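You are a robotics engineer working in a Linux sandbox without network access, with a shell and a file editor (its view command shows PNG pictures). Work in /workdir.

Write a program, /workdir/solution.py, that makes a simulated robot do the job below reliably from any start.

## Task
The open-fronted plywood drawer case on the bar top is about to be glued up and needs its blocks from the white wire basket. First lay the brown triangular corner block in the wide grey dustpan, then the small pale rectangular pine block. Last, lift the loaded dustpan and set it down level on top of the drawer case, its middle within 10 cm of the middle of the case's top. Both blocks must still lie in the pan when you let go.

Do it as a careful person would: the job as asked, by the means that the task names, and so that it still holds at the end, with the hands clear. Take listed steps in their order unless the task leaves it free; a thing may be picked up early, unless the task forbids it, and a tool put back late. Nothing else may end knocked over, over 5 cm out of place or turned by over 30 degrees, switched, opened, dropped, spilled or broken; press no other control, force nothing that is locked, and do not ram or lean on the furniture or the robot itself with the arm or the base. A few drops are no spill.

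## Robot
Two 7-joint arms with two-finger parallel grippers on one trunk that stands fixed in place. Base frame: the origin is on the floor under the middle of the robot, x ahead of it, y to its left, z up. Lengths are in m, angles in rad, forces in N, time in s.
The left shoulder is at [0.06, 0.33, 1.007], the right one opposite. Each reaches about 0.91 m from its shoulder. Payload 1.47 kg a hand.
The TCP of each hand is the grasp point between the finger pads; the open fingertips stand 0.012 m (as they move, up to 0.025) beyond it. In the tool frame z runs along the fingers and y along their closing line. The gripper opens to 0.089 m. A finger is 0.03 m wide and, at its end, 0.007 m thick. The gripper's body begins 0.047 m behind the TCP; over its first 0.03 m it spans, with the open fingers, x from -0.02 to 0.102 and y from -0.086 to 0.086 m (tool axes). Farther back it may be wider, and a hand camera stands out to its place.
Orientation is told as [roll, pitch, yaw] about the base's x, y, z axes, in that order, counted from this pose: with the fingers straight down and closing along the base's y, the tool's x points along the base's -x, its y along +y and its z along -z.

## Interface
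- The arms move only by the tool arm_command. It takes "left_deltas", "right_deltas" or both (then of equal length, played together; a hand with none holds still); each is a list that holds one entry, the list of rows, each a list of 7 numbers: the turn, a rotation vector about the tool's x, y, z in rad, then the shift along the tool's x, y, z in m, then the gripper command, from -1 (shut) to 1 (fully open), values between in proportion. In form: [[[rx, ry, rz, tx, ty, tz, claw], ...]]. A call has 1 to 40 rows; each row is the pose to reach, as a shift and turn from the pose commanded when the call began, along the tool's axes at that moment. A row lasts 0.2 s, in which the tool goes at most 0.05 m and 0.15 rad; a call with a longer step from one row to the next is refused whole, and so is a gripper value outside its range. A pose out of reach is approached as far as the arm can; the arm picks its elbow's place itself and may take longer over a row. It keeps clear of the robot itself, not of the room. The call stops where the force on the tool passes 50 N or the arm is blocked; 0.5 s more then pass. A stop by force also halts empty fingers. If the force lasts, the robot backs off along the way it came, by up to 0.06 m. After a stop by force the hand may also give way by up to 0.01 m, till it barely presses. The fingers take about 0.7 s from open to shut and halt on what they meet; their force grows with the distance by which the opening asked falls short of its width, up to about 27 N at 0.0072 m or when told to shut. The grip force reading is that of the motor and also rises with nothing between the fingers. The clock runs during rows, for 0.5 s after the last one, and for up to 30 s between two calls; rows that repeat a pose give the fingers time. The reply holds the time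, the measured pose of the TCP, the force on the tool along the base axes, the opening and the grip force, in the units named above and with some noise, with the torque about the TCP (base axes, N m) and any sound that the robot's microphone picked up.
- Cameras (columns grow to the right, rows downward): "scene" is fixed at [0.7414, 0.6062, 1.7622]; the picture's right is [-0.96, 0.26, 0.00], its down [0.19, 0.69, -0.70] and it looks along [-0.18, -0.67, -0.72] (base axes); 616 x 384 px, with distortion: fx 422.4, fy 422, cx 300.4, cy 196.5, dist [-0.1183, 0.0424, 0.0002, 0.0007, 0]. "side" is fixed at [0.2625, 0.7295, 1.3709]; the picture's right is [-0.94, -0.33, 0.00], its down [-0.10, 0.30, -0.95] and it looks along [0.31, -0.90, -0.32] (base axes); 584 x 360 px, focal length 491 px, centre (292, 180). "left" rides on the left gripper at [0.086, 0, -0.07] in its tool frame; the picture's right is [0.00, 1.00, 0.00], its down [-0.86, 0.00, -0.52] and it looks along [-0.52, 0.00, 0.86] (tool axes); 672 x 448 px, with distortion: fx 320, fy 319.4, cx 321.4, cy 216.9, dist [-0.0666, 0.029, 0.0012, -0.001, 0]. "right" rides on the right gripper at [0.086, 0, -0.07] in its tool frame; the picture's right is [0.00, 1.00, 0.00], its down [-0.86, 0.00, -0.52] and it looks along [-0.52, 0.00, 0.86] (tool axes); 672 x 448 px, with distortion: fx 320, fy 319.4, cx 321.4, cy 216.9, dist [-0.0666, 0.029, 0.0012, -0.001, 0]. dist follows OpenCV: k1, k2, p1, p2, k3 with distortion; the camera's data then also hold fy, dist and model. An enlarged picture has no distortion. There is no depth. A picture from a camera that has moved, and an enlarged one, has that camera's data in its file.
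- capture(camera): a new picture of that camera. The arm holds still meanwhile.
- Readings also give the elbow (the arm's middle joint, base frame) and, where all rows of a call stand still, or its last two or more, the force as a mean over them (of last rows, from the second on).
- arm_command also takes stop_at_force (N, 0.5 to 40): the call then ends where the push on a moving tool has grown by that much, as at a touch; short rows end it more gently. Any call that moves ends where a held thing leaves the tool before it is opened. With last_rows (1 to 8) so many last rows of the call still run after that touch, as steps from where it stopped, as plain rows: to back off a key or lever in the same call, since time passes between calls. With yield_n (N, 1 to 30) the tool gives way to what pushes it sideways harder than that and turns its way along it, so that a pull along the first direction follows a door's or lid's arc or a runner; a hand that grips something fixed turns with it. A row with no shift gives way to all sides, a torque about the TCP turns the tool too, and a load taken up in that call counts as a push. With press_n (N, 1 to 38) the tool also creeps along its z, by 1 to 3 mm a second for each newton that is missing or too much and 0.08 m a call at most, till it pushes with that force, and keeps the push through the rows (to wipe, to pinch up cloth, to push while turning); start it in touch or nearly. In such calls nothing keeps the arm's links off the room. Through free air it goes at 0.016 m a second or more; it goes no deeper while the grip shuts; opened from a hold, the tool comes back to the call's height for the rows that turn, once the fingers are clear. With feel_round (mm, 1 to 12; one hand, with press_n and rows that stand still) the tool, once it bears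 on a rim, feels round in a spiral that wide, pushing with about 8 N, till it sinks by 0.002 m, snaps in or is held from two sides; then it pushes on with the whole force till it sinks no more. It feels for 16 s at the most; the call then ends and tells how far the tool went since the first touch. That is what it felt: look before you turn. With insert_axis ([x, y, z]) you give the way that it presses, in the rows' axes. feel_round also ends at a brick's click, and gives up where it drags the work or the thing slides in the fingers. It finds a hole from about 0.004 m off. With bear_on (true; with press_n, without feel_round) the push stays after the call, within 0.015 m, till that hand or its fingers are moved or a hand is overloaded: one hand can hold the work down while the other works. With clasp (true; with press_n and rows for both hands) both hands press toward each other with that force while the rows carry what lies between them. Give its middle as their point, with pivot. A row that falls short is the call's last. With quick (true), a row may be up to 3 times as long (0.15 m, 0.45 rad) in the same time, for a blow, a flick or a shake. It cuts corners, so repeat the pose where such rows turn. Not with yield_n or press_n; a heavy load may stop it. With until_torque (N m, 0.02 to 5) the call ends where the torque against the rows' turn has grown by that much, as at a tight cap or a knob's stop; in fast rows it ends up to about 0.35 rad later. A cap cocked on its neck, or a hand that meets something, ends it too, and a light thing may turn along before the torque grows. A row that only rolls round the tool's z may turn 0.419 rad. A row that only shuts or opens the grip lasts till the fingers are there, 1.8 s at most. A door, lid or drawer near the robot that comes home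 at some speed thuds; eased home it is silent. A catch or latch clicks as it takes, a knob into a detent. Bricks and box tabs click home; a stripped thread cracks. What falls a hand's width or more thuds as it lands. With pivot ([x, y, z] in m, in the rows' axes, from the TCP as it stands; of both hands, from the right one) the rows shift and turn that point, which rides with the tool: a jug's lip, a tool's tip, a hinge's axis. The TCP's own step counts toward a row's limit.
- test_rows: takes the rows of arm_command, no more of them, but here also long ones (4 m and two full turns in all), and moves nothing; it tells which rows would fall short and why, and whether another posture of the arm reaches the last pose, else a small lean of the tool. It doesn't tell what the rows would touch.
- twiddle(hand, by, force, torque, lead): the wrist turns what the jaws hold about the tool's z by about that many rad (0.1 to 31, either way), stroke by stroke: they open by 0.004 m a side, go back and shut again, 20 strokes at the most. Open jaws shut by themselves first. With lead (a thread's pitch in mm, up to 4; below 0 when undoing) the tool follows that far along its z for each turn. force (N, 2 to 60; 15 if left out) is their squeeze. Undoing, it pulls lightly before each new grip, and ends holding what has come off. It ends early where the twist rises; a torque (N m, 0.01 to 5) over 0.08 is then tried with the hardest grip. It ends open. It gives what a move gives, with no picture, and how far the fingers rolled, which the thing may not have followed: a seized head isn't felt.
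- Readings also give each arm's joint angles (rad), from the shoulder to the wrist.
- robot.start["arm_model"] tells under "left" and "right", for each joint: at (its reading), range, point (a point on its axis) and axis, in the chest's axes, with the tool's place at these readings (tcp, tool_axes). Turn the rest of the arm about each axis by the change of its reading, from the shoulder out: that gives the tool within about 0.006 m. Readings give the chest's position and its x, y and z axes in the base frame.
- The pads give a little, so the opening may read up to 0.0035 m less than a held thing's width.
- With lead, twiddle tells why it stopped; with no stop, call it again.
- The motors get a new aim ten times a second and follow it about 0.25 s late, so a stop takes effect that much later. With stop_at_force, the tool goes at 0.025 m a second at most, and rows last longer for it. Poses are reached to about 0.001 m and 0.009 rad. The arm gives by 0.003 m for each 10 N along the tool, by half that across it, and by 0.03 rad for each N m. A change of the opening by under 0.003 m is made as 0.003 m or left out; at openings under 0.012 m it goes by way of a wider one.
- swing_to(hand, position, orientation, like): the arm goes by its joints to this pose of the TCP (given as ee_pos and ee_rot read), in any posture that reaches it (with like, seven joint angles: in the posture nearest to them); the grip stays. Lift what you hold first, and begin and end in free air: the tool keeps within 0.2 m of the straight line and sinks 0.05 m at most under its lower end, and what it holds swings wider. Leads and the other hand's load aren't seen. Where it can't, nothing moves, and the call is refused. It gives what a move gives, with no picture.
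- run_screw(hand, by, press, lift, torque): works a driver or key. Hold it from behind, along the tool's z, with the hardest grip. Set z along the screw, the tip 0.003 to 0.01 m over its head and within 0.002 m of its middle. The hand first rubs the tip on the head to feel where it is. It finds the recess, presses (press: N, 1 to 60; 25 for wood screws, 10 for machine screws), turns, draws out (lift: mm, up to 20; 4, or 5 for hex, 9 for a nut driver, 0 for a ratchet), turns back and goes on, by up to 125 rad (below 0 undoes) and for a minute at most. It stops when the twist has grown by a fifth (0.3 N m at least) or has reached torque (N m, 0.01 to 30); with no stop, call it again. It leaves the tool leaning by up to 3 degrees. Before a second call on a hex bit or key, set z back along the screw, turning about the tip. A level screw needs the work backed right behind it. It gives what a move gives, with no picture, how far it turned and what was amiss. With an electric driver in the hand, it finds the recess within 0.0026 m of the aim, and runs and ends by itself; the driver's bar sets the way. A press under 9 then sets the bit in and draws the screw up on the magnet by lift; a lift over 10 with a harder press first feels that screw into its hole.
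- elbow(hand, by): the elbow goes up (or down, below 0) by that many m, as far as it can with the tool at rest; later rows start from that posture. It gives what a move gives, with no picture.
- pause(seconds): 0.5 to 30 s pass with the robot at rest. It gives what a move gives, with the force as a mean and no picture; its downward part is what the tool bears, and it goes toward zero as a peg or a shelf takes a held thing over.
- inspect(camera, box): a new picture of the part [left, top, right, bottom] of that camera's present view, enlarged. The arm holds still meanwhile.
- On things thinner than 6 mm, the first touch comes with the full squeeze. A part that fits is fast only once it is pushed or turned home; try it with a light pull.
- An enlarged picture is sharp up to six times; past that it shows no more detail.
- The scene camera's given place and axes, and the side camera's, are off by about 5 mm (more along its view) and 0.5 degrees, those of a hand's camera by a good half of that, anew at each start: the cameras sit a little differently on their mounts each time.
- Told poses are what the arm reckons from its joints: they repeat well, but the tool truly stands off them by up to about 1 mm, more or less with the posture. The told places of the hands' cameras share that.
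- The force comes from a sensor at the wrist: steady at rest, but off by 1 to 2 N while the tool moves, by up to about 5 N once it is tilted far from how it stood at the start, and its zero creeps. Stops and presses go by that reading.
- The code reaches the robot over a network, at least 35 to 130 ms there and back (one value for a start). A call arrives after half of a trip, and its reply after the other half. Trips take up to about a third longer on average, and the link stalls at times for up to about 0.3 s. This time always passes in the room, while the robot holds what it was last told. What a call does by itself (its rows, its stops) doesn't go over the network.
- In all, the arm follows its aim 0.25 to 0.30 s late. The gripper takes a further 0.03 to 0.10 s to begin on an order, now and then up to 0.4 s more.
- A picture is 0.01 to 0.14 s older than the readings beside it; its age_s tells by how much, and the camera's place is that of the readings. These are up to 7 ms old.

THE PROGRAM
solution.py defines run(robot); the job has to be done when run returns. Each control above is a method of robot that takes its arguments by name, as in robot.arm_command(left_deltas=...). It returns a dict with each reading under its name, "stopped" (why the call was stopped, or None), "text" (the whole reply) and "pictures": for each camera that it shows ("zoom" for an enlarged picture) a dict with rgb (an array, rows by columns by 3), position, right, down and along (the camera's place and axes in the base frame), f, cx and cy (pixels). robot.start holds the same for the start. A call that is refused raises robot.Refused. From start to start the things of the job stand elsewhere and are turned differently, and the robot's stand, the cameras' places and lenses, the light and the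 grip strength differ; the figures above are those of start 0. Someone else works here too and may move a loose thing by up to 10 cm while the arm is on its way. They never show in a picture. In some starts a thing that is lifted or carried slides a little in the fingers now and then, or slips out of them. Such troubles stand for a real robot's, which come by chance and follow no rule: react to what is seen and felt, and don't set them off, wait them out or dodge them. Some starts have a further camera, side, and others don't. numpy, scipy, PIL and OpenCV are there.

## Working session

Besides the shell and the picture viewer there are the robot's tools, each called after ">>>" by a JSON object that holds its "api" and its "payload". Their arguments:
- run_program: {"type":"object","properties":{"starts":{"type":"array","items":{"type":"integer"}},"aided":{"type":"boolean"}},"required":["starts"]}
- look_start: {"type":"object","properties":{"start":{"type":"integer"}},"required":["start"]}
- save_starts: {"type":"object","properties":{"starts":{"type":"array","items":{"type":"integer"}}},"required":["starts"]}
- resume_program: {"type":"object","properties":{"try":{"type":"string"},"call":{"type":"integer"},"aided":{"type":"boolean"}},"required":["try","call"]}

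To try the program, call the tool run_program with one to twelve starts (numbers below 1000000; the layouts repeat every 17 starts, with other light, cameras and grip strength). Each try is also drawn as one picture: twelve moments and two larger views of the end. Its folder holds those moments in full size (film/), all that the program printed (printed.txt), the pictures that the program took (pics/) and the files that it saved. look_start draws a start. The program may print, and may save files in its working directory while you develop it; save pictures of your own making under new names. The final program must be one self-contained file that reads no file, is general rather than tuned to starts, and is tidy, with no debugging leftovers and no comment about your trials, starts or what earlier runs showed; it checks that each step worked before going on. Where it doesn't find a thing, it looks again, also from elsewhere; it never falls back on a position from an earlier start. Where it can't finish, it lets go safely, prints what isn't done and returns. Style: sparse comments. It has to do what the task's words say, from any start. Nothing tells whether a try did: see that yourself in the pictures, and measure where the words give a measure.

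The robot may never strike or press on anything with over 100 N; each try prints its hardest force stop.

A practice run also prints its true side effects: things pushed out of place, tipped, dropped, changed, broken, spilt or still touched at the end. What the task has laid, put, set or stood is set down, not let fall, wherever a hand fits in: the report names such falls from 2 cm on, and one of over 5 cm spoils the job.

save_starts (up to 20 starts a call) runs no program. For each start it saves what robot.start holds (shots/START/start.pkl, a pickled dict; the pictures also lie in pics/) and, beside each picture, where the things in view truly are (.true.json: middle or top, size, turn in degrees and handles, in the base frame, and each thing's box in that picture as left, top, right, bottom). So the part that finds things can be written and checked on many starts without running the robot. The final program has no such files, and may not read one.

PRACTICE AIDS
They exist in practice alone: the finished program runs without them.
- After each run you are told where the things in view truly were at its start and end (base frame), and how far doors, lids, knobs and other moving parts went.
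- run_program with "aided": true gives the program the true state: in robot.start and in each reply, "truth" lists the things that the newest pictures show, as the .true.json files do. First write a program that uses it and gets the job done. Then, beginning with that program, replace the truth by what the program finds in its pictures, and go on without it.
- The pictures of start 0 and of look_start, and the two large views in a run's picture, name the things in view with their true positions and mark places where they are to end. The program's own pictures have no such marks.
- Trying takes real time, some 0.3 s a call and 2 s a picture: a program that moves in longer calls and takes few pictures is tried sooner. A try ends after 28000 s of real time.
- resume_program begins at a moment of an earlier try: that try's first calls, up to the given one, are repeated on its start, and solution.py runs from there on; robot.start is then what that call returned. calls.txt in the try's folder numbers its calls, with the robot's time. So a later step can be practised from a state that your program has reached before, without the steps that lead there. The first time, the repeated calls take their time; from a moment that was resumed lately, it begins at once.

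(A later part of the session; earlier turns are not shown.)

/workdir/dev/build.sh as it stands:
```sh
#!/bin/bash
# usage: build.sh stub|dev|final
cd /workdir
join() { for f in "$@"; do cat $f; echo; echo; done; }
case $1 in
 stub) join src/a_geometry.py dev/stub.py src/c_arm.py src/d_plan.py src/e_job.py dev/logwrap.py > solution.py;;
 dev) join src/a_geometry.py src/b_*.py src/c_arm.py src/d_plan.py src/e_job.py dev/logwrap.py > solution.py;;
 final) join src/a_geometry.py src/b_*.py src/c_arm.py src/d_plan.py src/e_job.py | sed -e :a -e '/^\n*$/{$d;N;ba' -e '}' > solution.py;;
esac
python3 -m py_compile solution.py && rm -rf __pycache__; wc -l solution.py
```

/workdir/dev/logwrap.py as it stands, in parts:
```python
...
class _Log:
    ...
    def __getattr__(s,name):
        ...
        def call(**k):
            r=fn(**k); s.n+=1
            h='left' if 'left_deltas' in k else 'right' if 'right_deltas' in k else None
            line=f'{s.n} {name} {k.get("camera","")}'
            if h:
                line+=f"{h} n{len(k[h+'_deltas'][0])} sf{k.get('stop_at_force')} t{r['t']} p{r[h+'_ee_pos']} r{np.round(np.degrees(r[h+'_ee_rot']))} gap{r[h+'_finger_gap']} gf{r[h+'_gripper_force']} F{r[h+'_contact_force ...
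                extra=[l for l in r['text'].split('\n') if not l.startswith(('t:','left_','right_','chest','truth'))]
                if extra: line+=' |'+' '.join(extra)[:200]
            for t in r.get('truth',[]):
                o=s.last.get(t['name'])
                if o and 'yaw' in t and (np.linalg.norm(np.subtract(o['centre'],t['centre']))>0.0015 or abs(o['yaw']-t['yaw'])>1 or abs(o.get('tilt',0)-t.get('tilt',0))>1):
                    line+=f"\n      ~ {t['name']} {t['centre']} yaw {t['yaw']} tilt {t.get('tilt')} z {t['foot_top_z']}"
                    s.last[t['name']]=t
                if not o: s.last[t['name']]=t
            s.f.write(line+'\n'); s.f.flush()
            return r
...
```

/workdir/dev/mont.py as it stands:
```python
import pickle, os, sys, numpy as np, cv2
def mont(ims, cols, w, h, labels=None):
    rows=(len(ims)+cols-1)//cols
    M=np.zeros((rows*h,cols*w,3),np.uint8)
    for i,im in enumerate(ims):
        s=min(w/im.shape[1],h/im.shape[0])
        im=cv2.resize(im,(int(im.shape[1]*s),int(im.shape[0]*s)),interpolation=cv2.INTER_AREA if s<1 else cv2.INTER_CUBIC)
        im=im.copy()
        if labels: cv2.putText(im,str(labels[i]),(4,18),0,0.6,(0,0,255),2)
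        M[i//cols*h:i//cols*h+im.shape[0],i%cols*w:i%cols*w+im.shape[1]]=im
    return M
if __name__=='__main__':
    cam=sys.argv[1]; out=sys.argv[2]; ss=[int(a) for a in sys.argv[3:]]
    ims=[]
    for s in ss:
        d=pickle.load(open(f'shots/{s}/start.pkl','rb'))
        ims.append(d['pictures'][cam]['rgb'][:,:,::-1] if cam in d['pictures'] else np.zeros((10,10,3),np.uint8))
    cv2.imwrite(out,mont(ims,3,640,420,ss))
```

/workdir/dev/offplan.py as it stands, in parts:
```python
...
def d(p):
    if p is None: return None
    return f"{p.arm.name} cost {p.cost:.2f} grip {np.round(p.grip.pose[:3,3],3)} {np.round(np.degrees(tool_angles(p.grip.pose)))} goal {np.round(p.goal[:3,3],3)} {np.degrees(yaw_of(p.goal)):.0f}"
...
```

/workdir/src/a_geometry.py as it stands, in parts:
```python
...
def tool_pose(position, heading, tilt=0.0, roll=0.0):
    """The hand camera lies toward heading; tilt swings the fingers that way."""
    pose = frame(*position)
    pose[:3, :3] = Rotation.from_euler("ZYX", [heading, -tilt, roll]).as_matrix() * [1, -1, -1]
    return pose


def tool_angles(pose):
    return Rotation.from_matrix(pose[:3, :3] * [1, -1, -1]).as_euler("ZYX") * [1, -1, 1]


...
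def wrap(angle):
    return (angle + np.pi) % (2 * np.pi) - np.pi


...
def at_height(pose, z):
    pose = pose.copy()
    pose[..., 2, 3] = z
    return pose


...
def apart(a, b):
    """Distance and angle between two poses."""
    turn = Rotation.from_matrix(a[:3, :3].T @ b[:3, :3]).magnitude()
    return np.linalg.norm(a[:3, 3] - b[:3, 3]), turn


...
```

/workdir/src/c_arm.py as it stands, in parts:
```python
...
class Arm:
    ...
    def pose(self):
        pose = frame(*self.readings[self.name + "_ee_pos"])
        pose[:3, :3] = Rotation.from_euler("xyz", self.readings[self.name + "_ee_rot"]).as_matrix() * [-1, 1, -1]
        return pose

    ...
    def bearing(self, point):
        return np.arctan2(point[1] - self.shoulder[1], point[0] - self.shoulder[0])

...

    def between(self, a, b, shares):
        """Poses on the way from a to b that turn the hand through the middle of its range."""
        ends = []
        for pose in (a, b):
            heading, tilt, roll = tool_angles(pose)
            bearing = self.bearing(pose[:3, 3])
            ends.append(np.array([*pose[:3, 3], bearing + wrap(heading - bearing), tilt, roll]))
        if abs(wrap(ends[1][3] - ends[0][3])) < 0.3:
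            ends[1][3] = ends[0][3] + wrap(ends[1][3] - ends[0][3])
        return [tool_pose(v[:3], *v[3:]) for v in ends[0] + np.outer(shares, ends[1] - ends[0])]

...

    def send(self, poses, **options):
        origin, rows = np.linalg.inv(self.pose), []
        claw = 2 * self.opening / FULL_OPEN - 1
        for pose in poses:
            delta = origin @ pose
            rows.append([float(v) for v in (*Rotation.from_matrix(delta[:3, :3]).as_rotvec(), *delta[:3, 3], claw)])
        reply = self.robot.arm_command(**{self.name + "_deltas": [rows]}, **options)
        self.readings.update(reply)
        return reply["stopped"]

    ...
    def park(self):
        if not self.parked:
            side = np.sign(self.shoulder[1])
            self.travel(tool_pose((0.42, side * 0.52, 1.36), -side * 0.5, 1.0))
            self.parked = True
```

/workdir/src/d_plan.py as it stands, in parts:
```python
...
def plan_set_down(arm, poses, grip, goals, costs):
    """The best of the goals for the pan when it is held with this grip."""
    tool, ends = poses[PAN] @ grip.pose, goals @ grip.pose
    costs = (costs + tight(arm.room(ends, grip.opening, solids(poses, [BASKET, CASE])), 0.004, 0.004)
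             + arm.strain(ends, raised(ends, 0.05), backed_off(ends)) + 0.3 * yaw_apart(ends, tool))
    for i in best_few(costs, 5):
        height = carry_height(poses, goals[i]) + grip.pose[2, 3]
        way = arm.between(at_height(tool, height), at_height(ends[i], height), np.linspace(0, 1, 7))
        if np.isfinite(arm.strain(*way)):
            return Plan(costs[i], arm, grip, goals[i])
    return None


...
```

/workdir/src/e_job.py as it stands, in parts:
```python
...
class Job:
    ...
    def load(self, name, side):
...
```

>>> {"api": "run_program", "payload": {"starts": [2,3,0,5], "aided": true}}

```text
start 2: the program ran to its end; ended at 133 s after 83 calls; force stops 0; side effects: none; picture: runs/010_start2/film.png
truly, at the start (base frame, m): corner block middle [0.49, 0.189, 0.92], turned -91.0 degrees; dustpan middle [0.503, -0.13, 0.927], turned 94.0 degrees; pine block middle [0.484, 0.33, 0.91], turned 0.0 degrees; plywood drawer case middle [0.86, -0.108, 0.965], turned 76.0 degrees; freezer basket middle [0.485, 0.26, 0.98], turned 0.0 degrees; dishwasher start button middle [0.35, -0.22, 0.819], slid to -0.0 (shut 0.0, open 0.002)
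truly, at the end (base frame, m): corner block middle [0.891, -0.042, 1.059], turned 1.0 degrees; dustpan middle [0.826, -0.099, 1.068], turned -14.0 degrees; pine block middle [0.863, -0.156, 1.049], turned -178.0 degrees; plywood drawer case middle [0.86, -0.108, 0.965], turned 76.0 degrees
truly, parts that move: dishwasher start button slides from 0 (shut) to 2 (open) mm: -0 at the start, -0 to -0 on the way, -0 at the end; tape hook slides from 0 (shut) to 600 (open) mm: -0 at the start, -0 to -0 on the way, -0 at the end; tape measure lock slides from 0 (shut) to 13 (open) mm: 0 at the start, 0 to 0 on the way, 0 at the end; started nail slides from 0 (shut) to 20 (open) mm: 20 at the start, 20 to 20 on the way, 20 at the end; misplaced screw slides from 0 (shut) to 16 (open) mm: 16 at the start, 16 to 16 on the way, 16 at the end; short bar clamp trigger turns from 0 (shut) to 24 (open) degrees: -0 at the start, -0 to -0 on the way, -0 at the end; short bar clamp jaw slides from 0 (shut) to 167 (open) mm: 15 at the start, 15 to 15 on the way, 15 at the end; cordless driver trigger slides from 0 (shut) to 8 (open) mm: -0 at the start, -0 to -0 on the way, -0 at the end
[83] Done.

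start 3: the program ran to its end; ended at 126 s after 82 calls; force stops 0; side effects: none; picture: runs/010_start3/film.png
truly, at the start (base frame, m): corner block middle [0.45, 0.49, 0.92], turned -90.0 degrees; dustpan middle [0.453, 0.087, 0.927], turned -70.0 degrees; pine block middle [0.45, 0.63, 0.91], turned 0.0 degrees; plywood drawer case middle [0.828, 0.095, 0.965], turned 92.0 degrees; freezer basket middle [0.45, 0.56, 0.98], turned 0.0 degrees; dishwasher start button middle [0.3, 0.08, 0.819], slid to -0.0 (shut 0.0, open 0.002); heavy program button middle [0.3, 0.342, 0.815], slid to -0.0 (shut 0.0, open 0.002); normal program button middle [0.3, 0.318, 0.815], slid to -0.0 (shut 0.0, open 0.002); eco program button middle [0.3, 0.295, 0.815], slid to -0.0 (shut 0.0, open 0.002); cross head screwdriver middle [0.72, -0.193, 0.908], turned -4.0 degrees; glass program button middle [0.3, 0.271, 0.815], slid to -0.0 (shut 0.0, open 0.002); rapid program button middle [0.3, 0.248, 0.815], slid to -0.0 (shut 0.0, open 0.002); rinse program button middle [0.3, 0.224, 0.815], slid to -0.0 (shut 0.0, open 0.002); cancel button middle [0.3, 0.175, 0.815], slid to -0.0 (shut 0.0, open 0.002)
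truly, at the end (base frame, m): corner block middle [0.761, 0.082, 1.059], turned 167.0 degrees; dustpan middle [0.829, 0.133, 1.068], turned -88.0 degrees; pine block middle [0.891, 0.076, 1.049], turned -58.0 degrees; plywood drawer case middle [0.828, 0.095, 0.965], turned 92.0 degrees; freezer basket middle [0.45, 0.56, 0.98], turned 0.0 degrees
truly, parts that move: dishwasher start button slides from 0 (shut) to 2 (open) mm: -0 at the start, -0 to -0 on the way, -0 at the end; heavy program button slides from 0 (shut) to 2 (open) mm: -0 at the start, -0 to -0 on the way, -0 at the end; normal program button slides from 0 (shut) to 2 (open) mm: -0 at the start, -0 to -0 on the way, -0 at the end; eco program button slides from 0 (shut) to 2 (open) mm: -0 at the start, -0 to -0 on the way, -0 at the end; glass program button slides from 0 (shut) to 2 (open) mm: -0 at the start, -0 to -0 on the way, -0 at the end; rapid program button slides from 0 (shut) to 2 (open) mm: -0 at the start, -0 to -0 on the way, -0 at the end; rinse program button slides from 0 (shut) to 2 (open) mm: -0 at the start, -0 to -0 on the way, -0 at the end; cancel button slides from 0 (shut) to 2 (open) mm: -0 at the start, -0 to -0 on the way, -0 at the end
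[82] Done.

start 0: the program ran to its end; ended at 158 s after 111 calls; force stops 0; side effects: none; picture: runs/010_start0/film.png
truly, at the start (base frame, m): corner block middle [0.55, 0.09, 0.92], turned -90.0 degrees; dustpan middle [0.523, -0.42, 0.927], turned 74.0 degrees; pine block middle [0.55, 0.23, 0.91], turned 0.0 degrees; plywood drawer case middle [0.867, -0.101, 0.965], turned 93.0 degrees; freezer basket middle [0.55, 0.16, 0.98], turned 0.0 degrees; heavy program button middle [0.4, -0.058, 0.815], slid to -0.0 (shut 0.0, open 0.002); normal program button middle [0.4, -0.081, 0.815], slid to -0.0 (shut 0.0, open 0.002); eco program button middle [0.4, -0.105, 0.815], slid to -0.0 (shut 0.0, open 0.002); glass program button middle [0.4, -0.128, 0.815], slid to -0.0 (shut 0.0, open 0.002)
truly, at the end (base frame, m): corner block middle [0.88, -0.125, 1.059], turned -17.0 degrees; dustpan middle [0.823, -0.077, 1.068], turned -17.0 degrees; pine block middle [0.903, -0.039, 1.05], turned -48.0 degrees; plywood drawer case middle [0.867, -0.101, 0.965], turned 93.0 degrees
truly, parts that move: heavy program button slides from 0 (shut) to 2 (open) mm: -0 at the start, -0 to -0 on the way, -0 at the end; normal program button slides from 0 (shut) to 2 (open) mm: -0 at the start, -0 to -0 on the way, -0 at the end; eco program button slides from 0 (shut) to 2 (open) mm: -0 at the start, -0 to -0 on the way, -0 at the end; glass program button slides from 0 (shut) to 2 (open) mm: -0 at the start, -0 to -0 on the way, -0 at the end; dishwasher door turns from 0 (shut) to 88 (open) degrees: 0 at the start, 0 to 0 on the way, 0 at the end; tape hook slides from 0 (shut) to 600 (open) mm: -0 at the start, -0 to -0 on the way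, -0 at the end; tape measure lock slides from 0 (shut) to 13 (open) mm: 0 at the start, 0 to 0 on the way, 0 at the end; short bar clamp trigger turns from 0 (shut) to 24 (open) degrees: -0 at the start, -0 to -0 on the way, -0 at the end
[111] Done.

start 5: the program ran to its end; ended at 19 s after 12 calls; force stops 0; side effects: none; picture: runs/010_start5/film.png
truly, at the start (base frame, m): corner block middle [0.489, 0.234, 0.92], turned -93.0 degrees; dustpan middle [0.507, -0.092, 0.927], turned -83.0 degrees; pine block middle [0.494, 0.373, 0.91], turned -3.0 degrees; plywood drawer case middle [0.861, -0.077, 0.965], turned -92.0 degrees; freezer basket middle [0.489, 0.303, 0.98], turned -3.0 degrees; dishwasher start button middle [0.35, -0.17, 0.819], slid to -0.0 (shut 0.0, open 0.002)
truly, at the end (base frame, m): corner block middle [0.489, 0.234, 0.92], turned -93.0 degrees; dustpan middle [0.507, -0.092, 0.927], turned -83.0 degrees; pine block middle [0.494, 0.373, 0.91], turned -3.0 degrees; plywood drawer case middle [0.861, -0.077, 0.965], turned -92.0 degrees
truly, parts that move: dishwasher start button slides from 0 (shut) to 2 (open) mm: -0 at the start, -0 to -0 on the way, -0 at the end
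[3] Setback: the right arm did not arrive (out of reach)
[4] Setback: the right arm did not arrive (out of reach)
[5] Setback: the right arm did not arrive (out of reach)
[6] Setback: the right arm did not arrive (out of reach)
[7] Setback: the right arm did not arrive (out of reach)
[8] Setback: the right arm did not arrive (out of reach)
[9] Setback: the right arm did not arrive (out of reach)
[10] Setback: the right arm did not arrive (out of reach)
[11] Setback: the right arm did not arrive (out of reach)
[12] Setback: the right arm did not arrive (out of reach)
[12] Not done.
```

```bash
cd /workdir; head -8 runs/010_start5/log.txt | cut -c1-400; python3 - <<'EOF'
import pickle
for s in [0,1,2,3,4,5,6,7,8,9,10,12,13,14,15,16]:
    st=pickle.load(open(f'shots/{s}/start.pkl','rb'))
    print(s,st['left_ee_pos'],st['left_joint angles'],st['right_ee_pos'],st['right_joint angles'])
print(st['arm_model']['left']['range'])
EOF
grep -v capture runs/010_start2/log.txt | cut -c1-230 | sed -n 1,200p | tail -60
```

```text
1 arm_command left n23 sfNone t5.3 p[0.4098, 0.4865, 1.354] r[  1.  52. 139.] gap0.0887 gf0.0 F[0.7, -0.2, 0.1] T[0.05, 0.09, -0.02]   |left joints allow a turn about the tool's z of: [2.967, -4.363]
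2 arm_command left n3 sfNone t6.5 p[0.4191, 0.5204, 1.3606] r[ -1.  58. 151.] gap0.0887 gf0.0 F[0.3, 0.0, 0.3] T[0.02, 0.05, -0.02]   |left joints allow a turn about the tool's z of: [2.967, -4.363]
3 arm_command right n23 sfNone t9.2 p[0.3592, -0.3967, 1.2748] r[ -0.  20. -53.] gap0.0887 gf0.1 F[0.0, 0.2, 0.2] T[-0.05, 0.0, 0.01]   |right hand out of reach, approached as far as the arm can: row 10 (row 10: the arm would meet the robot's body; short by 0.006 m and 0.07 rad) right joints allow a turn about the tool's z of: [0.0, -6
### Setback: the right arm did not arrive (out of reach)
4 arm_command right n18 sfNone t10.2 p[0.359, -0.3966, 1.2748] r[ -0.  20. -53.] gap0.0887 gf0.1 F[0.1, 0.2, 0.2] T[-0.04, 0.01, 0.01]   |right hand out of reach, approached as far as the arm can: row 2 (row 2: the arm would meet the robot's body; short by 0.01 m and 0.122 rad) right joints allow a turn about the tool's z of: [0.0, -6.2
### Setback: the right arm did not arrive (out of reach)
5 arm_command right n18 sfNone t11.2 p[0.359, -0.3966, 1.2748] r[ -0.  20. -53.] gap0.0887 gf0.0 F[0.1, 0.0, 0.2] T[-0.02, 0.01, 0.0]   |right hand out of reach, approached as far as the arm can: row 2 (row 2: the arm would meet the robot's body; short by 0.01 m and 0.122 rad) right joints allow a turn about the tool's z of: [0.0, -6.2
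### Setback: the right arm did not arrive (out of reach)
0 [0.3808, 0.0909, 1.1963] [0.689, -0.173, -0.042, 1.562, -0.007, 1.752, -2.494] [0.301, -0.25, 1.2667] [1.311, -0.623, -0.454, 1.578, -0.304, 2.117, -2.37]
1 [0.3868, -0.0558, 1.2464] [0.806, 0.546, 0.202, 0.407, -0.127, 2.196, -2.236] [0.2633, -0.2903, 1.2454] [1.134, -0.782, -0.347, 1.751, -0.286, 2.122, -2.414]
2 [0.3363, 0.2009, 1.2412] [1.251, -0.49, -0.48, 1.611, -0.237, 1.963, -2.412] [0.327, -0.3302, 1.2415] [-1.047, -0.67, 0.494, 1.676, 0.339, 2.049, 2.656]
3 [0.3156, 0.3388, 1.2381] [-1.162, -0.737, 0.492, 1.705, 0.372, 2.079, 2.545] [0.3902, -0.0318, 1.1961] [0.635, -0.016, 0.098, 1.393, 0.002, 1.765, -2.409]
4 [0.28, 0.2732, 1.2925] [1.04, -0.572, -0.342, 1.489, -0.223, 2.187, -2.524] [0.3203, 0.0063, 1.1961] [0.792, -0.087, 0.11, 1.471, 0.01, 1.756, -2.238]
5 [0.2953, 0.1251, 1.2854] [0.602, -0.281, 0.079, 1.363, 0.024, 2.056, -2.452] [0.3268, -0.331, 1.2293] [-1.171, -0.742, 0.527, 1.723, 0.394, 2.054, 2.571]
6 [0.3092, 0.0846, 1.2834] [0.735, -0.162, 0.035, 1.257, 0.007, 2.046, -2.368] [0.3269, -0.3303, 1.2295] [1.063, -0.705, -0.501, 1.73, -0.354, 2.028, -2.634]
7 [0.3593, 0.156, 1.226] [1.21, -0.356, -0.478, 1.583, -0.168, 1.873, -2.435] [0.434, -0.3295, 1.2271] [1.719, -0.709, -0.906, 1.447, -0.628, 2.082, -2.534]
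8 [0.3608, 0.1511, 1.2336] [1.194, -0.326, -0.468, 1.539, -0.154, 1.888, -2.445] [0.4338, -0.33, 1.2295] [1.717, -0.695, -0.913, 1.435, -0.621, 2.086, -2.543]
9 [0.3038, 0.1025, 1.2789] [0.55, -0.23, 0.148, 1.339, 0.038, 2.032, -2.431] [0.2717, -0.1693, 1.293] [0.916, -0.401, -0.15, 1.424, -0.07, 2.115, -2.4]
10 [0.3864, 0.0611, 1.2194] [0.592, -0.056, 0.093, 1.363, 0.005, 1.833, -2.457] [0.2507, -0.1997, 1.323] [0.951, -0.414, -0.175, 1.306, -0.091, 2.243, -2.407]
12 [0.2021, 0.2488, 1.3223] [0.997, -0.592, -0.157, 1.401, -0.12, 2.323, -2.358] [0.3203, -0.0011, 1.196] [0.817, -0.106, 0.077, 1.494, 0.009, 1.754, -2.248]
13 [0.3052, 0.0967, 1.2518] [0.667, -0.276, 0.068, 1.478, 0.019, 1.939, -2.403] [0.2779, -0.1599, 1.3162] [0.901, -0.3, -0.148, 1.251, -0.054, 2.187, -2.412]
14 [0.3758, 0.1099, 1.2229] [0.737, -0.182, -0.105, 1.485, -0.019, 1.838, -2.515] [0.3239, -0.2198, 1.2393] [1.234, -0.56, -0.456, 1.66, -0.258, 1.981, -2.409]
15 [0.3161, -0.054, 1.1962] [0.887, 0.047, 0.101, 1.319, -0.005, 1.777, -2.154] [0.2665, -0.2872, 1.289] [1.124, -0.651, -0.353, 1.529, -0.265, 2.217, -2.463]
16 [0.3669, 0.1394, 1.227] [0.925, -0.265, -0.279, 1.538, -0.075, 1.857, -2.506] [0.3265, -0.3297, 1.2295] [-0.935, -0.665, 0.459, 1.737, 0.304, 2.0, 2.707]
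[[-3.05433, 3.05433], [-2.02458, 2.05949], [-3.05433, 3.05433], [-0.05236, 3.15905], [-3.05433, 3.05433], [-1.65806, 3.10669], [-3.05433, 3.05433]]
      ~ corner block [0.43, -0.085, 0.918] yaw 109.0 tilt 0 z [0.899, 0.937]
27 arm_command left n1 sfNone t50.7 p[0.462, -0.1004, 0.9221] r[ 0. -5. 64.] gap0.0889 gf0.1 F[0.1, 0.1, -0.2] T[-0.01, 0.0, 0.01]   |left joints allow a turn about the tool's z of: [2.443, -4.189]
28 arm_command left n5 sfNone t52.3 p[0.461, -0.1006, 1.0022] r[ 0. -5. 64.] gap0.0889 gf0.1 F[-0.3, -0.1, -0.3] T[0.02, -0.04, 0.0]   |left joints allow a turn about the tool's z of: [2.269, -4.189]
29 arm_command left n22 sfNone t57.5 p[0.4178, 0.521, 1.36] r[  0.  57. 152.] gap0.0889 gf0.0 F[1.0, 0.2, -1.1] T[-0.09, -0.07, -0.05]   |left joints allow a turn about the tool's z of: [1.745, -4.363]
33 arm_command left n12 sfNone t62.0 p[0.4605, 0.3292, 1.1119] r[ -0.   0. 180.] gap0.0577 gf0.0 F[0.0, -0.1, 0.4] T[0.01, -0.01, 0.0]   |left joints allow a turn about the tool's z of: [2.967, -4.189]
35 arm_command left n1 sfNone t63.1 p[0.458, 0.3304, 1.1115] r[   0.    0. -180.] gap0.0577 gf0.1 F[0.2, 0.0, -0.3] T[0.01, 0.02, 0.0]   |left joints allow a turn about the tool's z of: [2.967, -4.189]
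36 arm_command left n25 sf5 t68.8 p[0.459, 0.3296, 0.9872] r[   0.    0. -180.] gap0.0577 gf0.0 F[0.1, 0.1, -0.1] T[-0.01, 0.01, 0.01]   |left joints allow a turn about the tool's z of: [2.967, -4.014]
38 arm_command left n1 sfNone t69.8 p[0.4591, 0.3298, 0.9874] r[  0.   0. 180.] gap0.0577 gf0.1 F[0.2, 0.3, 0.0] T[-0.06, 0.04, 0.0]   |left joints allow a turn about the tool's z of: [2.967, -4.014]
39 arm_command left n13 sf5 t73.0 p[0.4586, 0.3302, 0.9268] r[  -0.   -0. -180.] gap0.0577 gf0.0 F[0.1, 0.2, 0.0] T[-0.02, 0.02, 0.0]   |left joints allow a turn about the tool's z of: [2.967, -3.84]
40 arm_command left n1 sfNone t74.7 p[0.4587, 0.3302, 0.9275] r[  -0.   -0. -180.] gap0.0351 gf28.1 F[0.1, 0.1, 0.0] T[-0.02, 0.0, -0.01]   |left joints allow a turn about the tool's z of: [2.967, -3.84]
41 arm_command left n3 sfNone t76.0 p[0.4585, 0.3304, 0.9476] r[  -0.   -0. -180.] gap0.0351 gf28.1 F[0.1, 0.1, -0.6] T[-0.02, 0.01, -0.01]   |left joints allow a turn about the tool's z of: [2.967, -3.84]
      ~ pine block [0.484, 0.331, 0.931] yaw 0.0 tilt 0 z [0.921, 0.94]
42 arm_command left n7 sfNone t78.0 p[0.459, 0.331, 1.1112] r[   0.   -0. -180.] gap0.0351 gf27.7 F[0.2, 0.3, -0.3] T[-0.03, 0.02, -0.01]   |left joints allow a turn about the tool's z of: [2.967, -4.189]
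      ~ pine block [0.485, 0.331, 1.095] yaw 0.0 tilt 0 z [1.085, 1.104]
43 arm_command left n13 sfNone t81.3 p[0.5399, -0.0539, 1.1238] r[ -5.   7. 109.] gap0.0351 gf27.4 F[-0.1, 0.3, -0.3] T[-0.05, -0.01, 0.0]   |left joints allow a turn about the tool's z of: [2.793, -3.491]
      ~ pine block [0.55, -0.08, 1.11] yaw -72.0 tilt 9 z [1.092, 1.129]
46 arm_command left n6 sfNone t83.6 p[0.541, -0.0524, 1.0133] r[  0.  -0. 109.] gap0.0351 gf27.5 F[0.1, 0.0, -0.6] T[0.01, 0.01, -0.01]   |left joints allow a turn about the tool's z of: [2.967, -3.491]
      ~ pine block [0.549, -0.077, 0.997] yaw -71.0 tilt 0 z [0.987, 1.006]
49 arm_command left n1 sfNone t84.7 p[0.5417, -0.0536, 0.9956] r[  0.  -0. 109.] gap0.0351 gf27.3 F[0.0, -0.4, -0.1] T[0.05, 0.01, 0.0]   |left joints allow a turn about the tool's z of: [2.967, -3.491]
      ~ pine block [0.55, -0.078, 0.979] yaw -71.0 tilt 0 z [0.969, 0.989]
50 arm_command left n18 sf3 t88.5 p[0.5415, -0.0528, 0.9256] r[ -0.   0. 109.] gap0.0348 gf27.7 F[0.1, 0.0, 0.7] T[0.06, 0.02, 0.01] stopped in row 16 (left hand): the force on the tool changed by as much as was asked; the command
      ~ pine block [0.55, -0.077, 0.909] yaw -71.0 tilt 0 z [0.899, 0.919]
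51 arm_command left n1 sfNone t89.6 p[0.5414, -0.0528, 0.9256] r[ -0.   0. 109.] gap0.058 gf0.0 F[-0.2, -0.1, 0.0] T[0.02, -0.02, 0.0]   |left joints allow a turn about the tool's z of: [2.967, -3.491]
52 arm_command left n5 sfNone t91.2 p[0.5413, -0.0525, 1.0057] r[ -0.   0. 109.] gap0.058 gf0.2 F[0.0, 0.1, -0.4] T[-0.02, -0.01, -0.01]   |left joints allow a turn about the tool's z of: [2.967, -3.491]
53 arm_command left n21 sfNone t96.2 p[0.4201, 0.5211, 1.3585] r[ -0.  57. 151.] gap0.058 gf0.1 F[1.2, -0.3, -1.4] T[-0.06, -0.08, -0.01]   |left joints allow a turn about the tool's z of: [2.967, -4.014]
57 arm_command right n13 sfNone t100.7 p[0.5107, -0.2413, 1.0972] r[ -0.  45. -86.] gap0.0395 gf0.1 F[0.1, 0.3, 0.3] T[-0.07, 0.0, 0.01]   |right joints allow a turn about the tool's z of: [4.887, -2.443]
59 arm_command right n5 sfNone t102.5 p[0.5099, -0.2409, 0.9774] r[ -0.  45. -86.] gap0.0395 gf0.0 F[0.3, 0.3, 0.5] T[-0.09, 0.04, 0.05]   |right joints allow a turn about the tool's z of: [5.061, -2.269]
61 arm_command right n1 sfNone t103.5 p[0.5113, -0.2415, 0.9777] r[ -0.  45. -86.] gap0.0395 gf0.2 F[0.2, 0.4, 0.5] T[-0.1, 0.02, 0.02]   |right joints allow a turn about the tool's z of: [5.061, -2.269]
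62 arm_command right n13 sf5 t106.7 p[0.5079, -0.1984, 0.9355] r[  0.  45. -86.] gap0.0395 gf0.1 F[0.4, -0.6, 0.5] T[-0.11, 0.02, 0.04]   |right joints allow a turn about the tool's z of: [5.061, -2.269]
      ~ corner block [0.429, -0.081, 0.918] yaw 109.0 tilt 0 z [0.898, 0.937]
      ~ dustpan [0.503, -0.126, 0.927] yaw 94.0 tilt 0 z [0.895, 0.959]
      ~ pine block [0.549, -0.073, 0.908] yaw -71.0 tilt 0 z [0.898, 0.918]
63 arm_command right n1 sfNone t107.9 p[0.5077, -0.1983, 0.9356] r[  0.  45. -86.] gap0.0221 gf27.1 F[0.6, 0.1, 0.7] T[-0.14, 0.04, 0.13]   |right joints allow a turn about the tool's z of: [5.061, -2.269]
64 arm_command right n6 sfNone t109.8 p[0.508, -0.198, 0.9597] r[  0.  45. -86.] gap0.0221 gf27.7 F[0.1, 0.2, -3.3] T[-0.49, -0.05, 0.0]   |right joints allow a turn about the tool's z of: [5.061, -2.269]
      ~ corner block [0.429, -0.08, 0.94] yaw 109.0 tilt 1 z [0.92, 0.959]
      ~ dustpan [0.502, -0.124, 0.95] yaw 94.0 tilt 1 z [0.914, 0.986]
      ~ pine block [0.549, -0.073, 0.93] yaw -71.0 tilt 1 z [0.92, 0.941]
68 arm_command right n9 sfNone t112.6 p[0.5075, -0.1992, 1.1327] r[  0.  45. -86.] gap0.0221 gf28.4 F[0.0, 0.3, -3.5] T[-0.47, -0.07, 0.0]   |right joints allow a turn about the tool's z of: [4.712, -2.618]
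      ~ corner block [0.429, -0.081, 1.113] yaw 109.0 tilt 1 z [1.094, 1.132]
      ~ dustpan [0.502, -0.125, 1.123] yaw 94.0 tilt 1 z [1.088, 1.158]
      ~ pine block [0.548, -0.073, 1.104] yaw -71.0 tilt 1 z [1.094, 1.114]
72 arm_command right n32 sfNone t120.2 p[0.7542, -0.0831, 1.1321] r[ -1.  45. 166.] gap0.0221 gf28.0 F[-0.6, -0.5, -5.3] T[0.09, 0.18, 0.07]   |right joints allow a turn about the tool's z of: [2.793, -4.014]
      ~ corner block [0.89, -0.043, 1.112] yaw 2.0 tilt 1 z [1.092, 1.132]
      ~ dustpan [0.826, -0.1, 1.122] yaw -14.0 tilt 1 z [1.085, 1.159]
      ~ pine block [0.863, -0.157, 1.102] yaw -177.0 tilt 1 z [1.091, 1.112]
      ~ pine block [0.862, -0.158, 1.101] yaw -178.0 tilt 1 z [1.091, 1.112]
      ~ corner block [0.89, -0.044, 1.11] yaw 1.0 tilt 1 z [1.09, 1.131]
      ~ dustpan [0.825, -0.1, 1.12] yaw -14.0 tilt 2 z [1.083, 1.158]
76 arm_command right n3 sfNone t122.5 p[0.7546, -0.082, 1.1022] r[ -0.  45. 166.] gap0.0221 gf28.2 F[-0.3, -0.2, -5.0] T[0.06, 0.24, 0.02]   |right joints allow a turn about the tool's z of: [2.793, -4.014]
      ~ corner block [0.891, -0.043, 1.081] yaw 1.0 tilt 1 z [1.061, 1.101]
      ~ dustpan [0.826, -0.1, 1.091] yaw -14.0 tilt 2 z [1.055, 1.128]
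      ~ pine block [0.862, -0.157, 1.072] yaw -178.0 tilt 1 z [1.061, 1.082]
77 arm_command right n9 sf6 t124.8 p[0.7545, -0.0811, 1.0758] r[  0.  46. 166.] gap0.0221 gf28.1 F[0.1, 0.0, -2.5] T[0.12, -0.15, 0.01] stopped in row 8 (right hand): the force on the tool changed by as much as was asked; the comm
      ~ corner block [0.891, -0.042, 1.059] yaw 1.0 tilt 1 z [1.039, 1.079]
      ~ dustpan [0.826, -0.099, 1.067] yaw -14.0 tilt 0 z [1.034, 1.101]
      ~ pine block [0.863, -0.156, 1.049] yaw -178.0 tilt 1 z [1.039, 1.059]
78 arm_command right n1 sfNone t126.6 p[0.7547, -0.0813, 1.075] r[  1.  45. 166.] gap0.0403 gf0.1 F[-0.5, 0.1, -0.7] T[-0.02, -0.14, 0.0]   |right joints allow a turn about the tool's z of: [2.793, -4.014]
79 arm_command right n7 sfNone t128.6 p[0.7131, -0.0716, 1.1167] r[  1.  45. 166.] gap0.0403 gf0.1 F[-0.4, -0.4, -1.6] T[0.02, -0.22, 0.03]   |right joints allow a turn about the tool's z of: [2.793, -4.014]
80 arm_command right n17 sfNone t132.8 p[0.4192, -0.519, 1.3591] r[   0.   57. -151.] gap0.0403 gf0.1 F[-0.5, 0.0, -0.9] T[0.06, -0.14, -0.03]   |right joints allow a turn about the tool's z of: [4.363, -1.745]
### Done.
```

View /workdir/runs/010_start0/film.png

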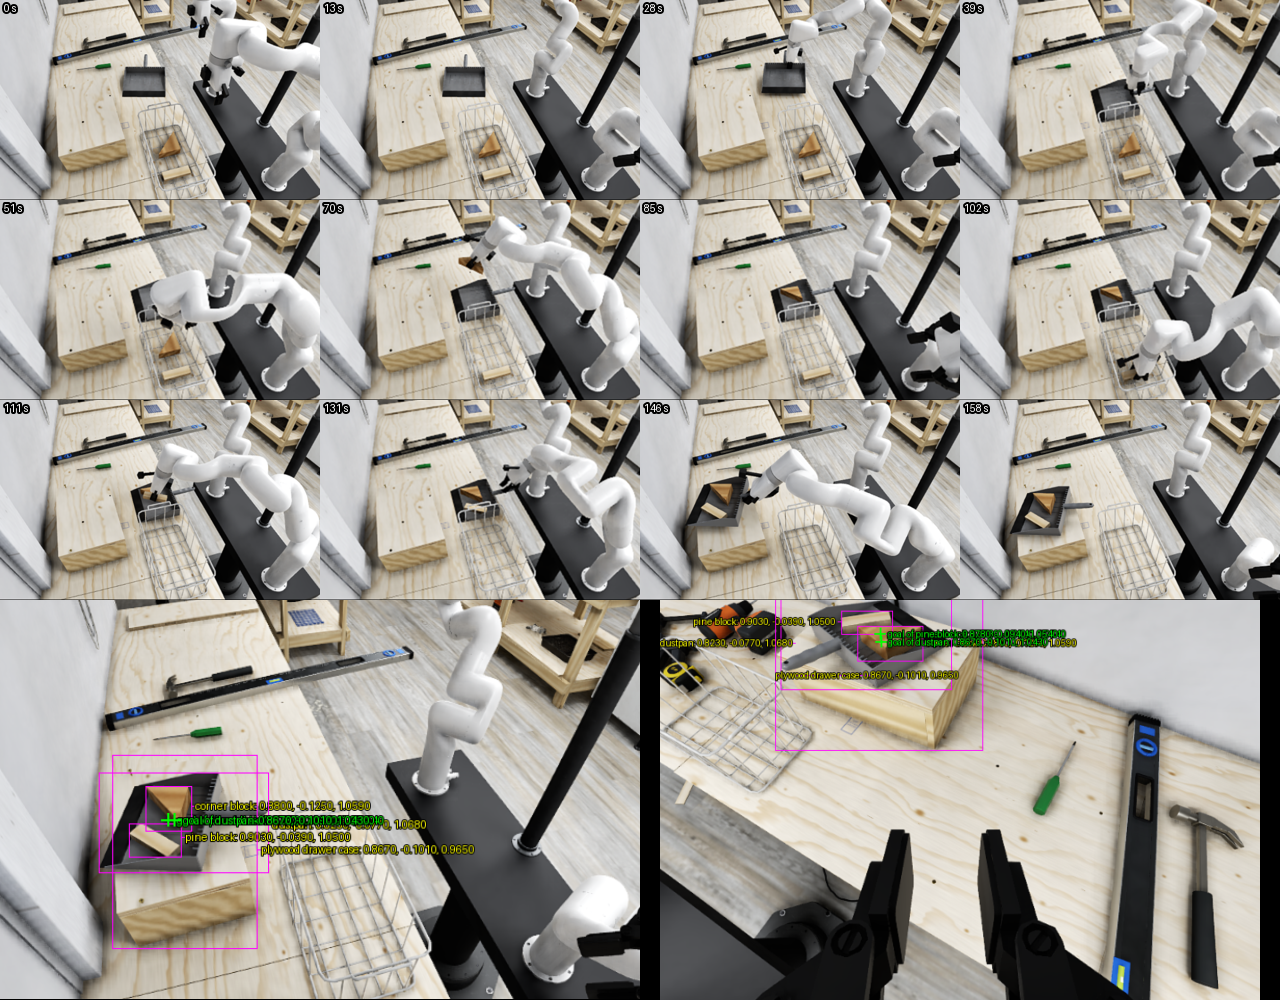

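```bash
cd /workdir; python3 - <<'EOF'
p='/workdir/src/c_arm.py'; s=open(p).read()
a=s.index("    def between("); b=s.index("    def send(")
s=s[:a]+'''    def coordinates(self, pose, twist=0.0):
        """Position and angles of a pose, with the heading wound as near to this twist of the hand as can be."""
        heading, tilt, roll = tool_angles(pose)
        centre = self.bearing(pose[:3, 3]) + twist
        return np.array([*pose[:3, 3], centre + wrap(heading - centre), tilt, roll])

    def between(self, a, b, count):
        return [tool_pose(v[:3], *v[3:]) for v in np.linspace(a, b, count + 1)]

    def path(self, waypoints, step, turn):
        """Short steps through the waypoints; large turns go through the middle of the hand's range."""
        poses, last = [], self.coordinates(self.pose, self.readings[self.name + "_joint angles"][6])
        for waypoint in waypoints:
            goal = self.coordinates(waypoint)
            if abs(wrap(goal[3] - last[3])) < 0.3:
                goal[3] = last[3] + wrap(goal[3] - last[3])
            probes = self.between(last, goal, 8)
            need = 8 * np.max([apart(a, b) for a, b in zip(probes, probes[1:])], axis=0) / [step, turn]
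            poses += self.between(last, goal, int(need.max()) + 1)[1:]
            last = goal
        return poses

'''+s[b:]
open(p,'w').write(s)
p='/workdir/src/d_plan.py'; s=open(p).read()
s=s.replace("way = arm.between(at_height(tool, height), at_height(ends[i], height), np.linspace(0, 1, 7))","way = arm.between(*(arm.coordinates(at_height(pose, height)) for pose in (tool, ends[i])), 6)")
open(p,'w').write(s)
p='/workdir/dev/logwrap.py'; s=open(p).read()
s=s.replace("('t:','left_','right_','chest','truth')","('t:','left_','right_','chest','truth','left joints','right joints')").replace(" gap{r[h+'_finger_gap']}"," q{np.round(r[h+'_joint angles'],1).tolist()} gap{r[h+'_finger_gap']}").replace(" {r['stopped'] or ''} "," {(r['stopped'] or '')[:70]} ")
open(p,'w').write(s)
EOF
dev/build.sh stub; python3 dev/fake.py 5 2>&1 | tail -3
cat > dev/vm.py <<'EOF'
# montage of saved views: vm.py cols w h file.pkl:cam ...
import sys, cv2, pickle
sys.path.insert(0,'/workdir/dev')
from mont import mont
cols,w,h=map(int,sys.argv[1:4]); ims=[]; L=[]
for a in sys.argv[4:]:
    f,_,cams=a.partition(':'); d=pickle.load(open(f,'rb'))
    for c in (cams.split(',') if cams else list(d['pictures'])[:1]):
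        if c in d['pictures']: ims.append(d['pictures'][c]['rgb'][:,:,::-1]); L.append(f.split('/')[-2][4:]+' '+f.split('/')[-1][:-4]+' '+c)
cv2.imwrite('/workdir/dev/m1.png',mont(ims,cols,w,h,L))
EOF
ls runs/010_start0/*.pkl | xargs -n1 basename | tr '\n' ' '; python3 dev/vm.py 3 640 427 runs/010_start{0,2,3}/v00_survey.pkl:left,right,scene
```

```text
763 solution.py
== start 5
[113] Done.
   t 115
v00_survey.pkl v01_dustpan.pkl v02_dustpan.pkl v03_held.pkl v04_held.pkl v05_held.pkl v06_survey.pkl v07_corner.pkl v08_corner.pkl v09_dustpan.pkl v10_dustpan.pkl v11_survey.pkl v12_pine.pkl v13_pine.pkl v14_dustpan.pkl v15_dustpan.pkl v16_survey.pkl v17_dustpan.pkl v18_dustpan.pkl v19_held.pkl v20_held.pkl v21_held.pkl v22_survey.pkl 
```

View /workdir/dev/m1.png

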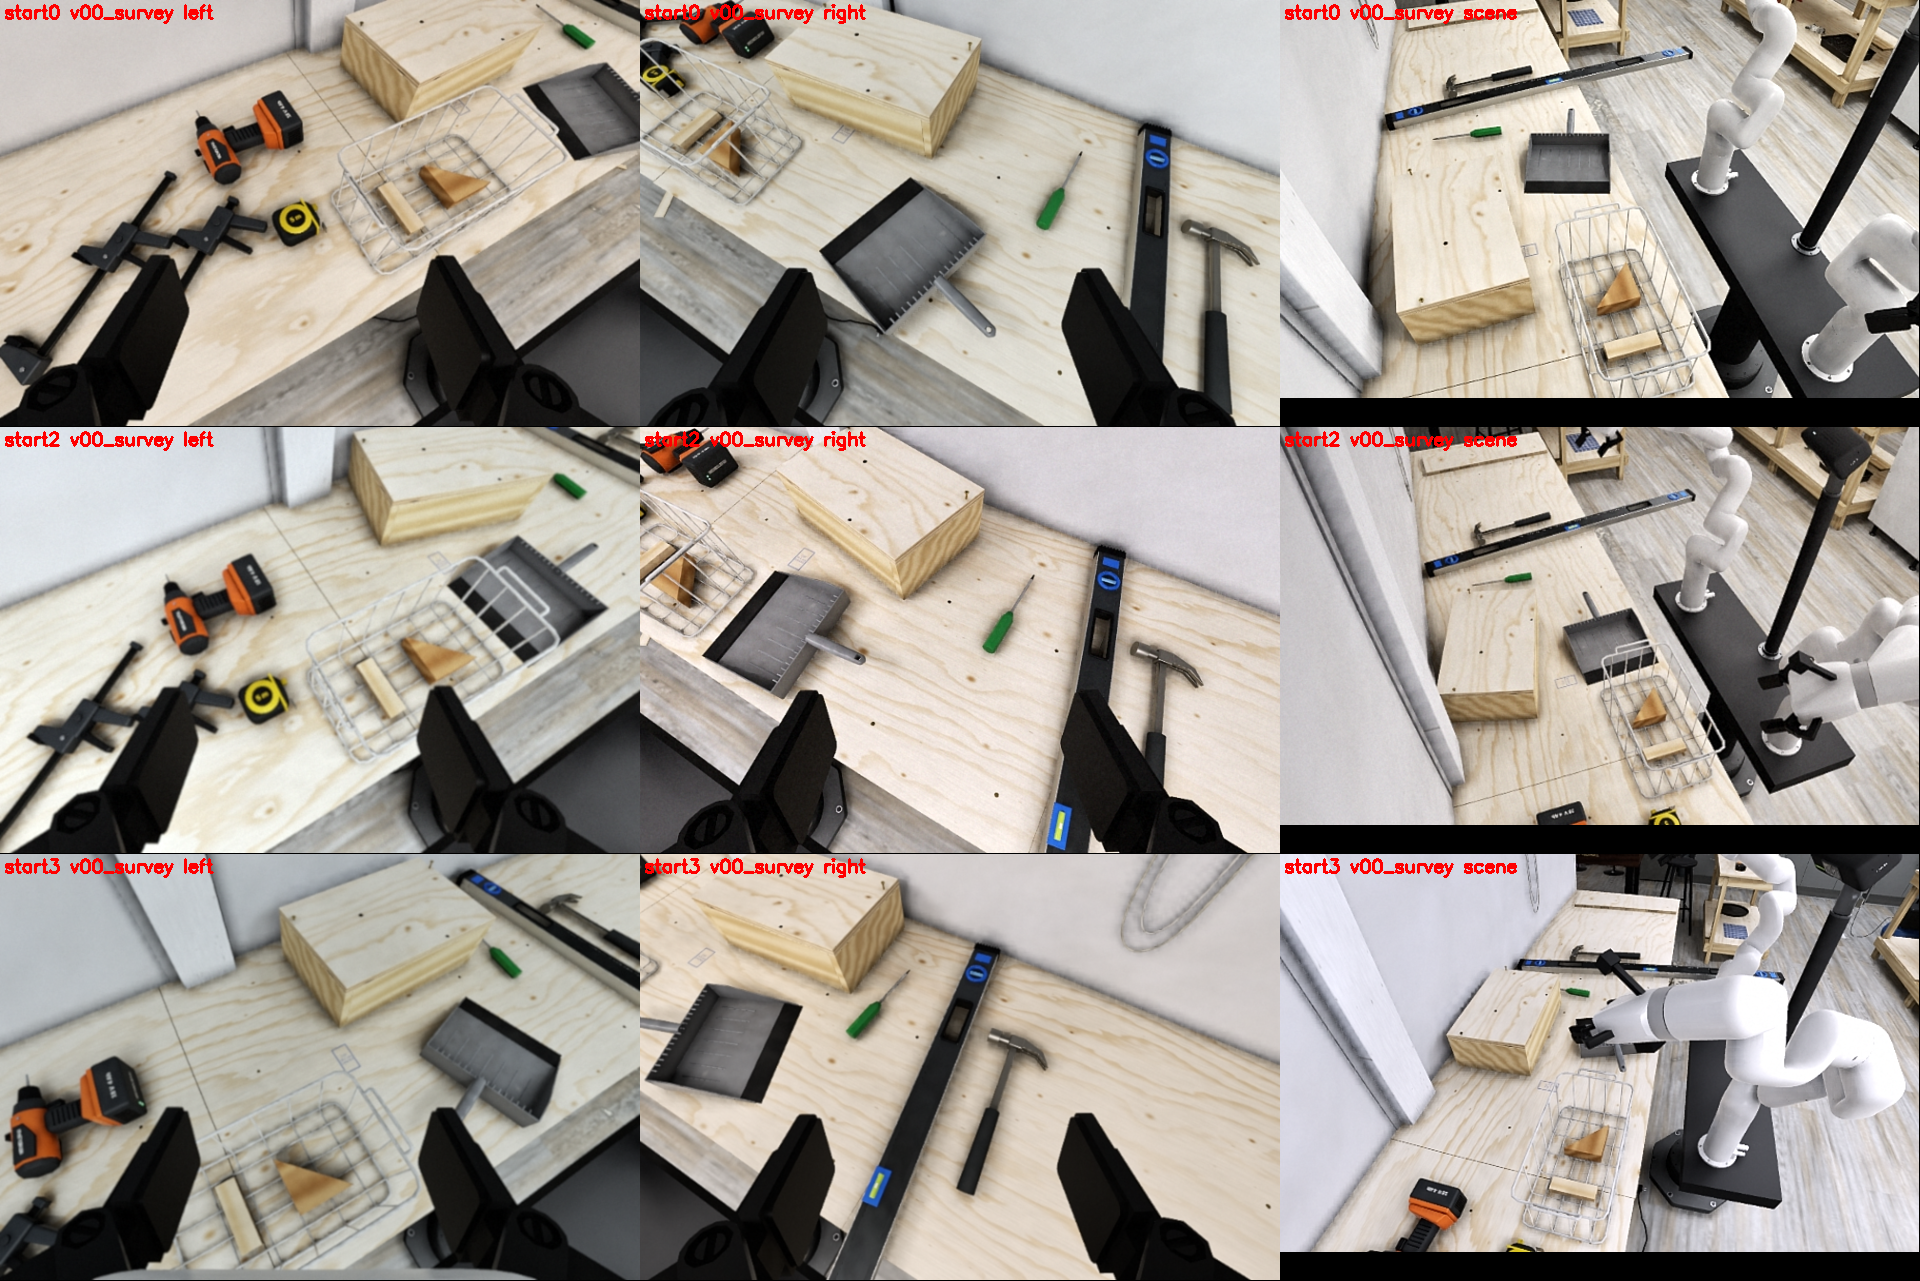

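```bash
cd /workdir; sed -i 's/tool_pose((0.42, side \* 0.52, 1.36), -side \* 0.5, 1.0)/tool_pose((0.42, side * 0.52, 1.41), -side * 0.6, 1.1)/' src/c_arm.py; grep -n "1.41" src/c_arm.py; dev/build.sh stub
```

```text
150:            self.travel(tool_pose((0.42, side * 0.52, 1.41), -side * 0.6, 1.1))
763 solution.py
```

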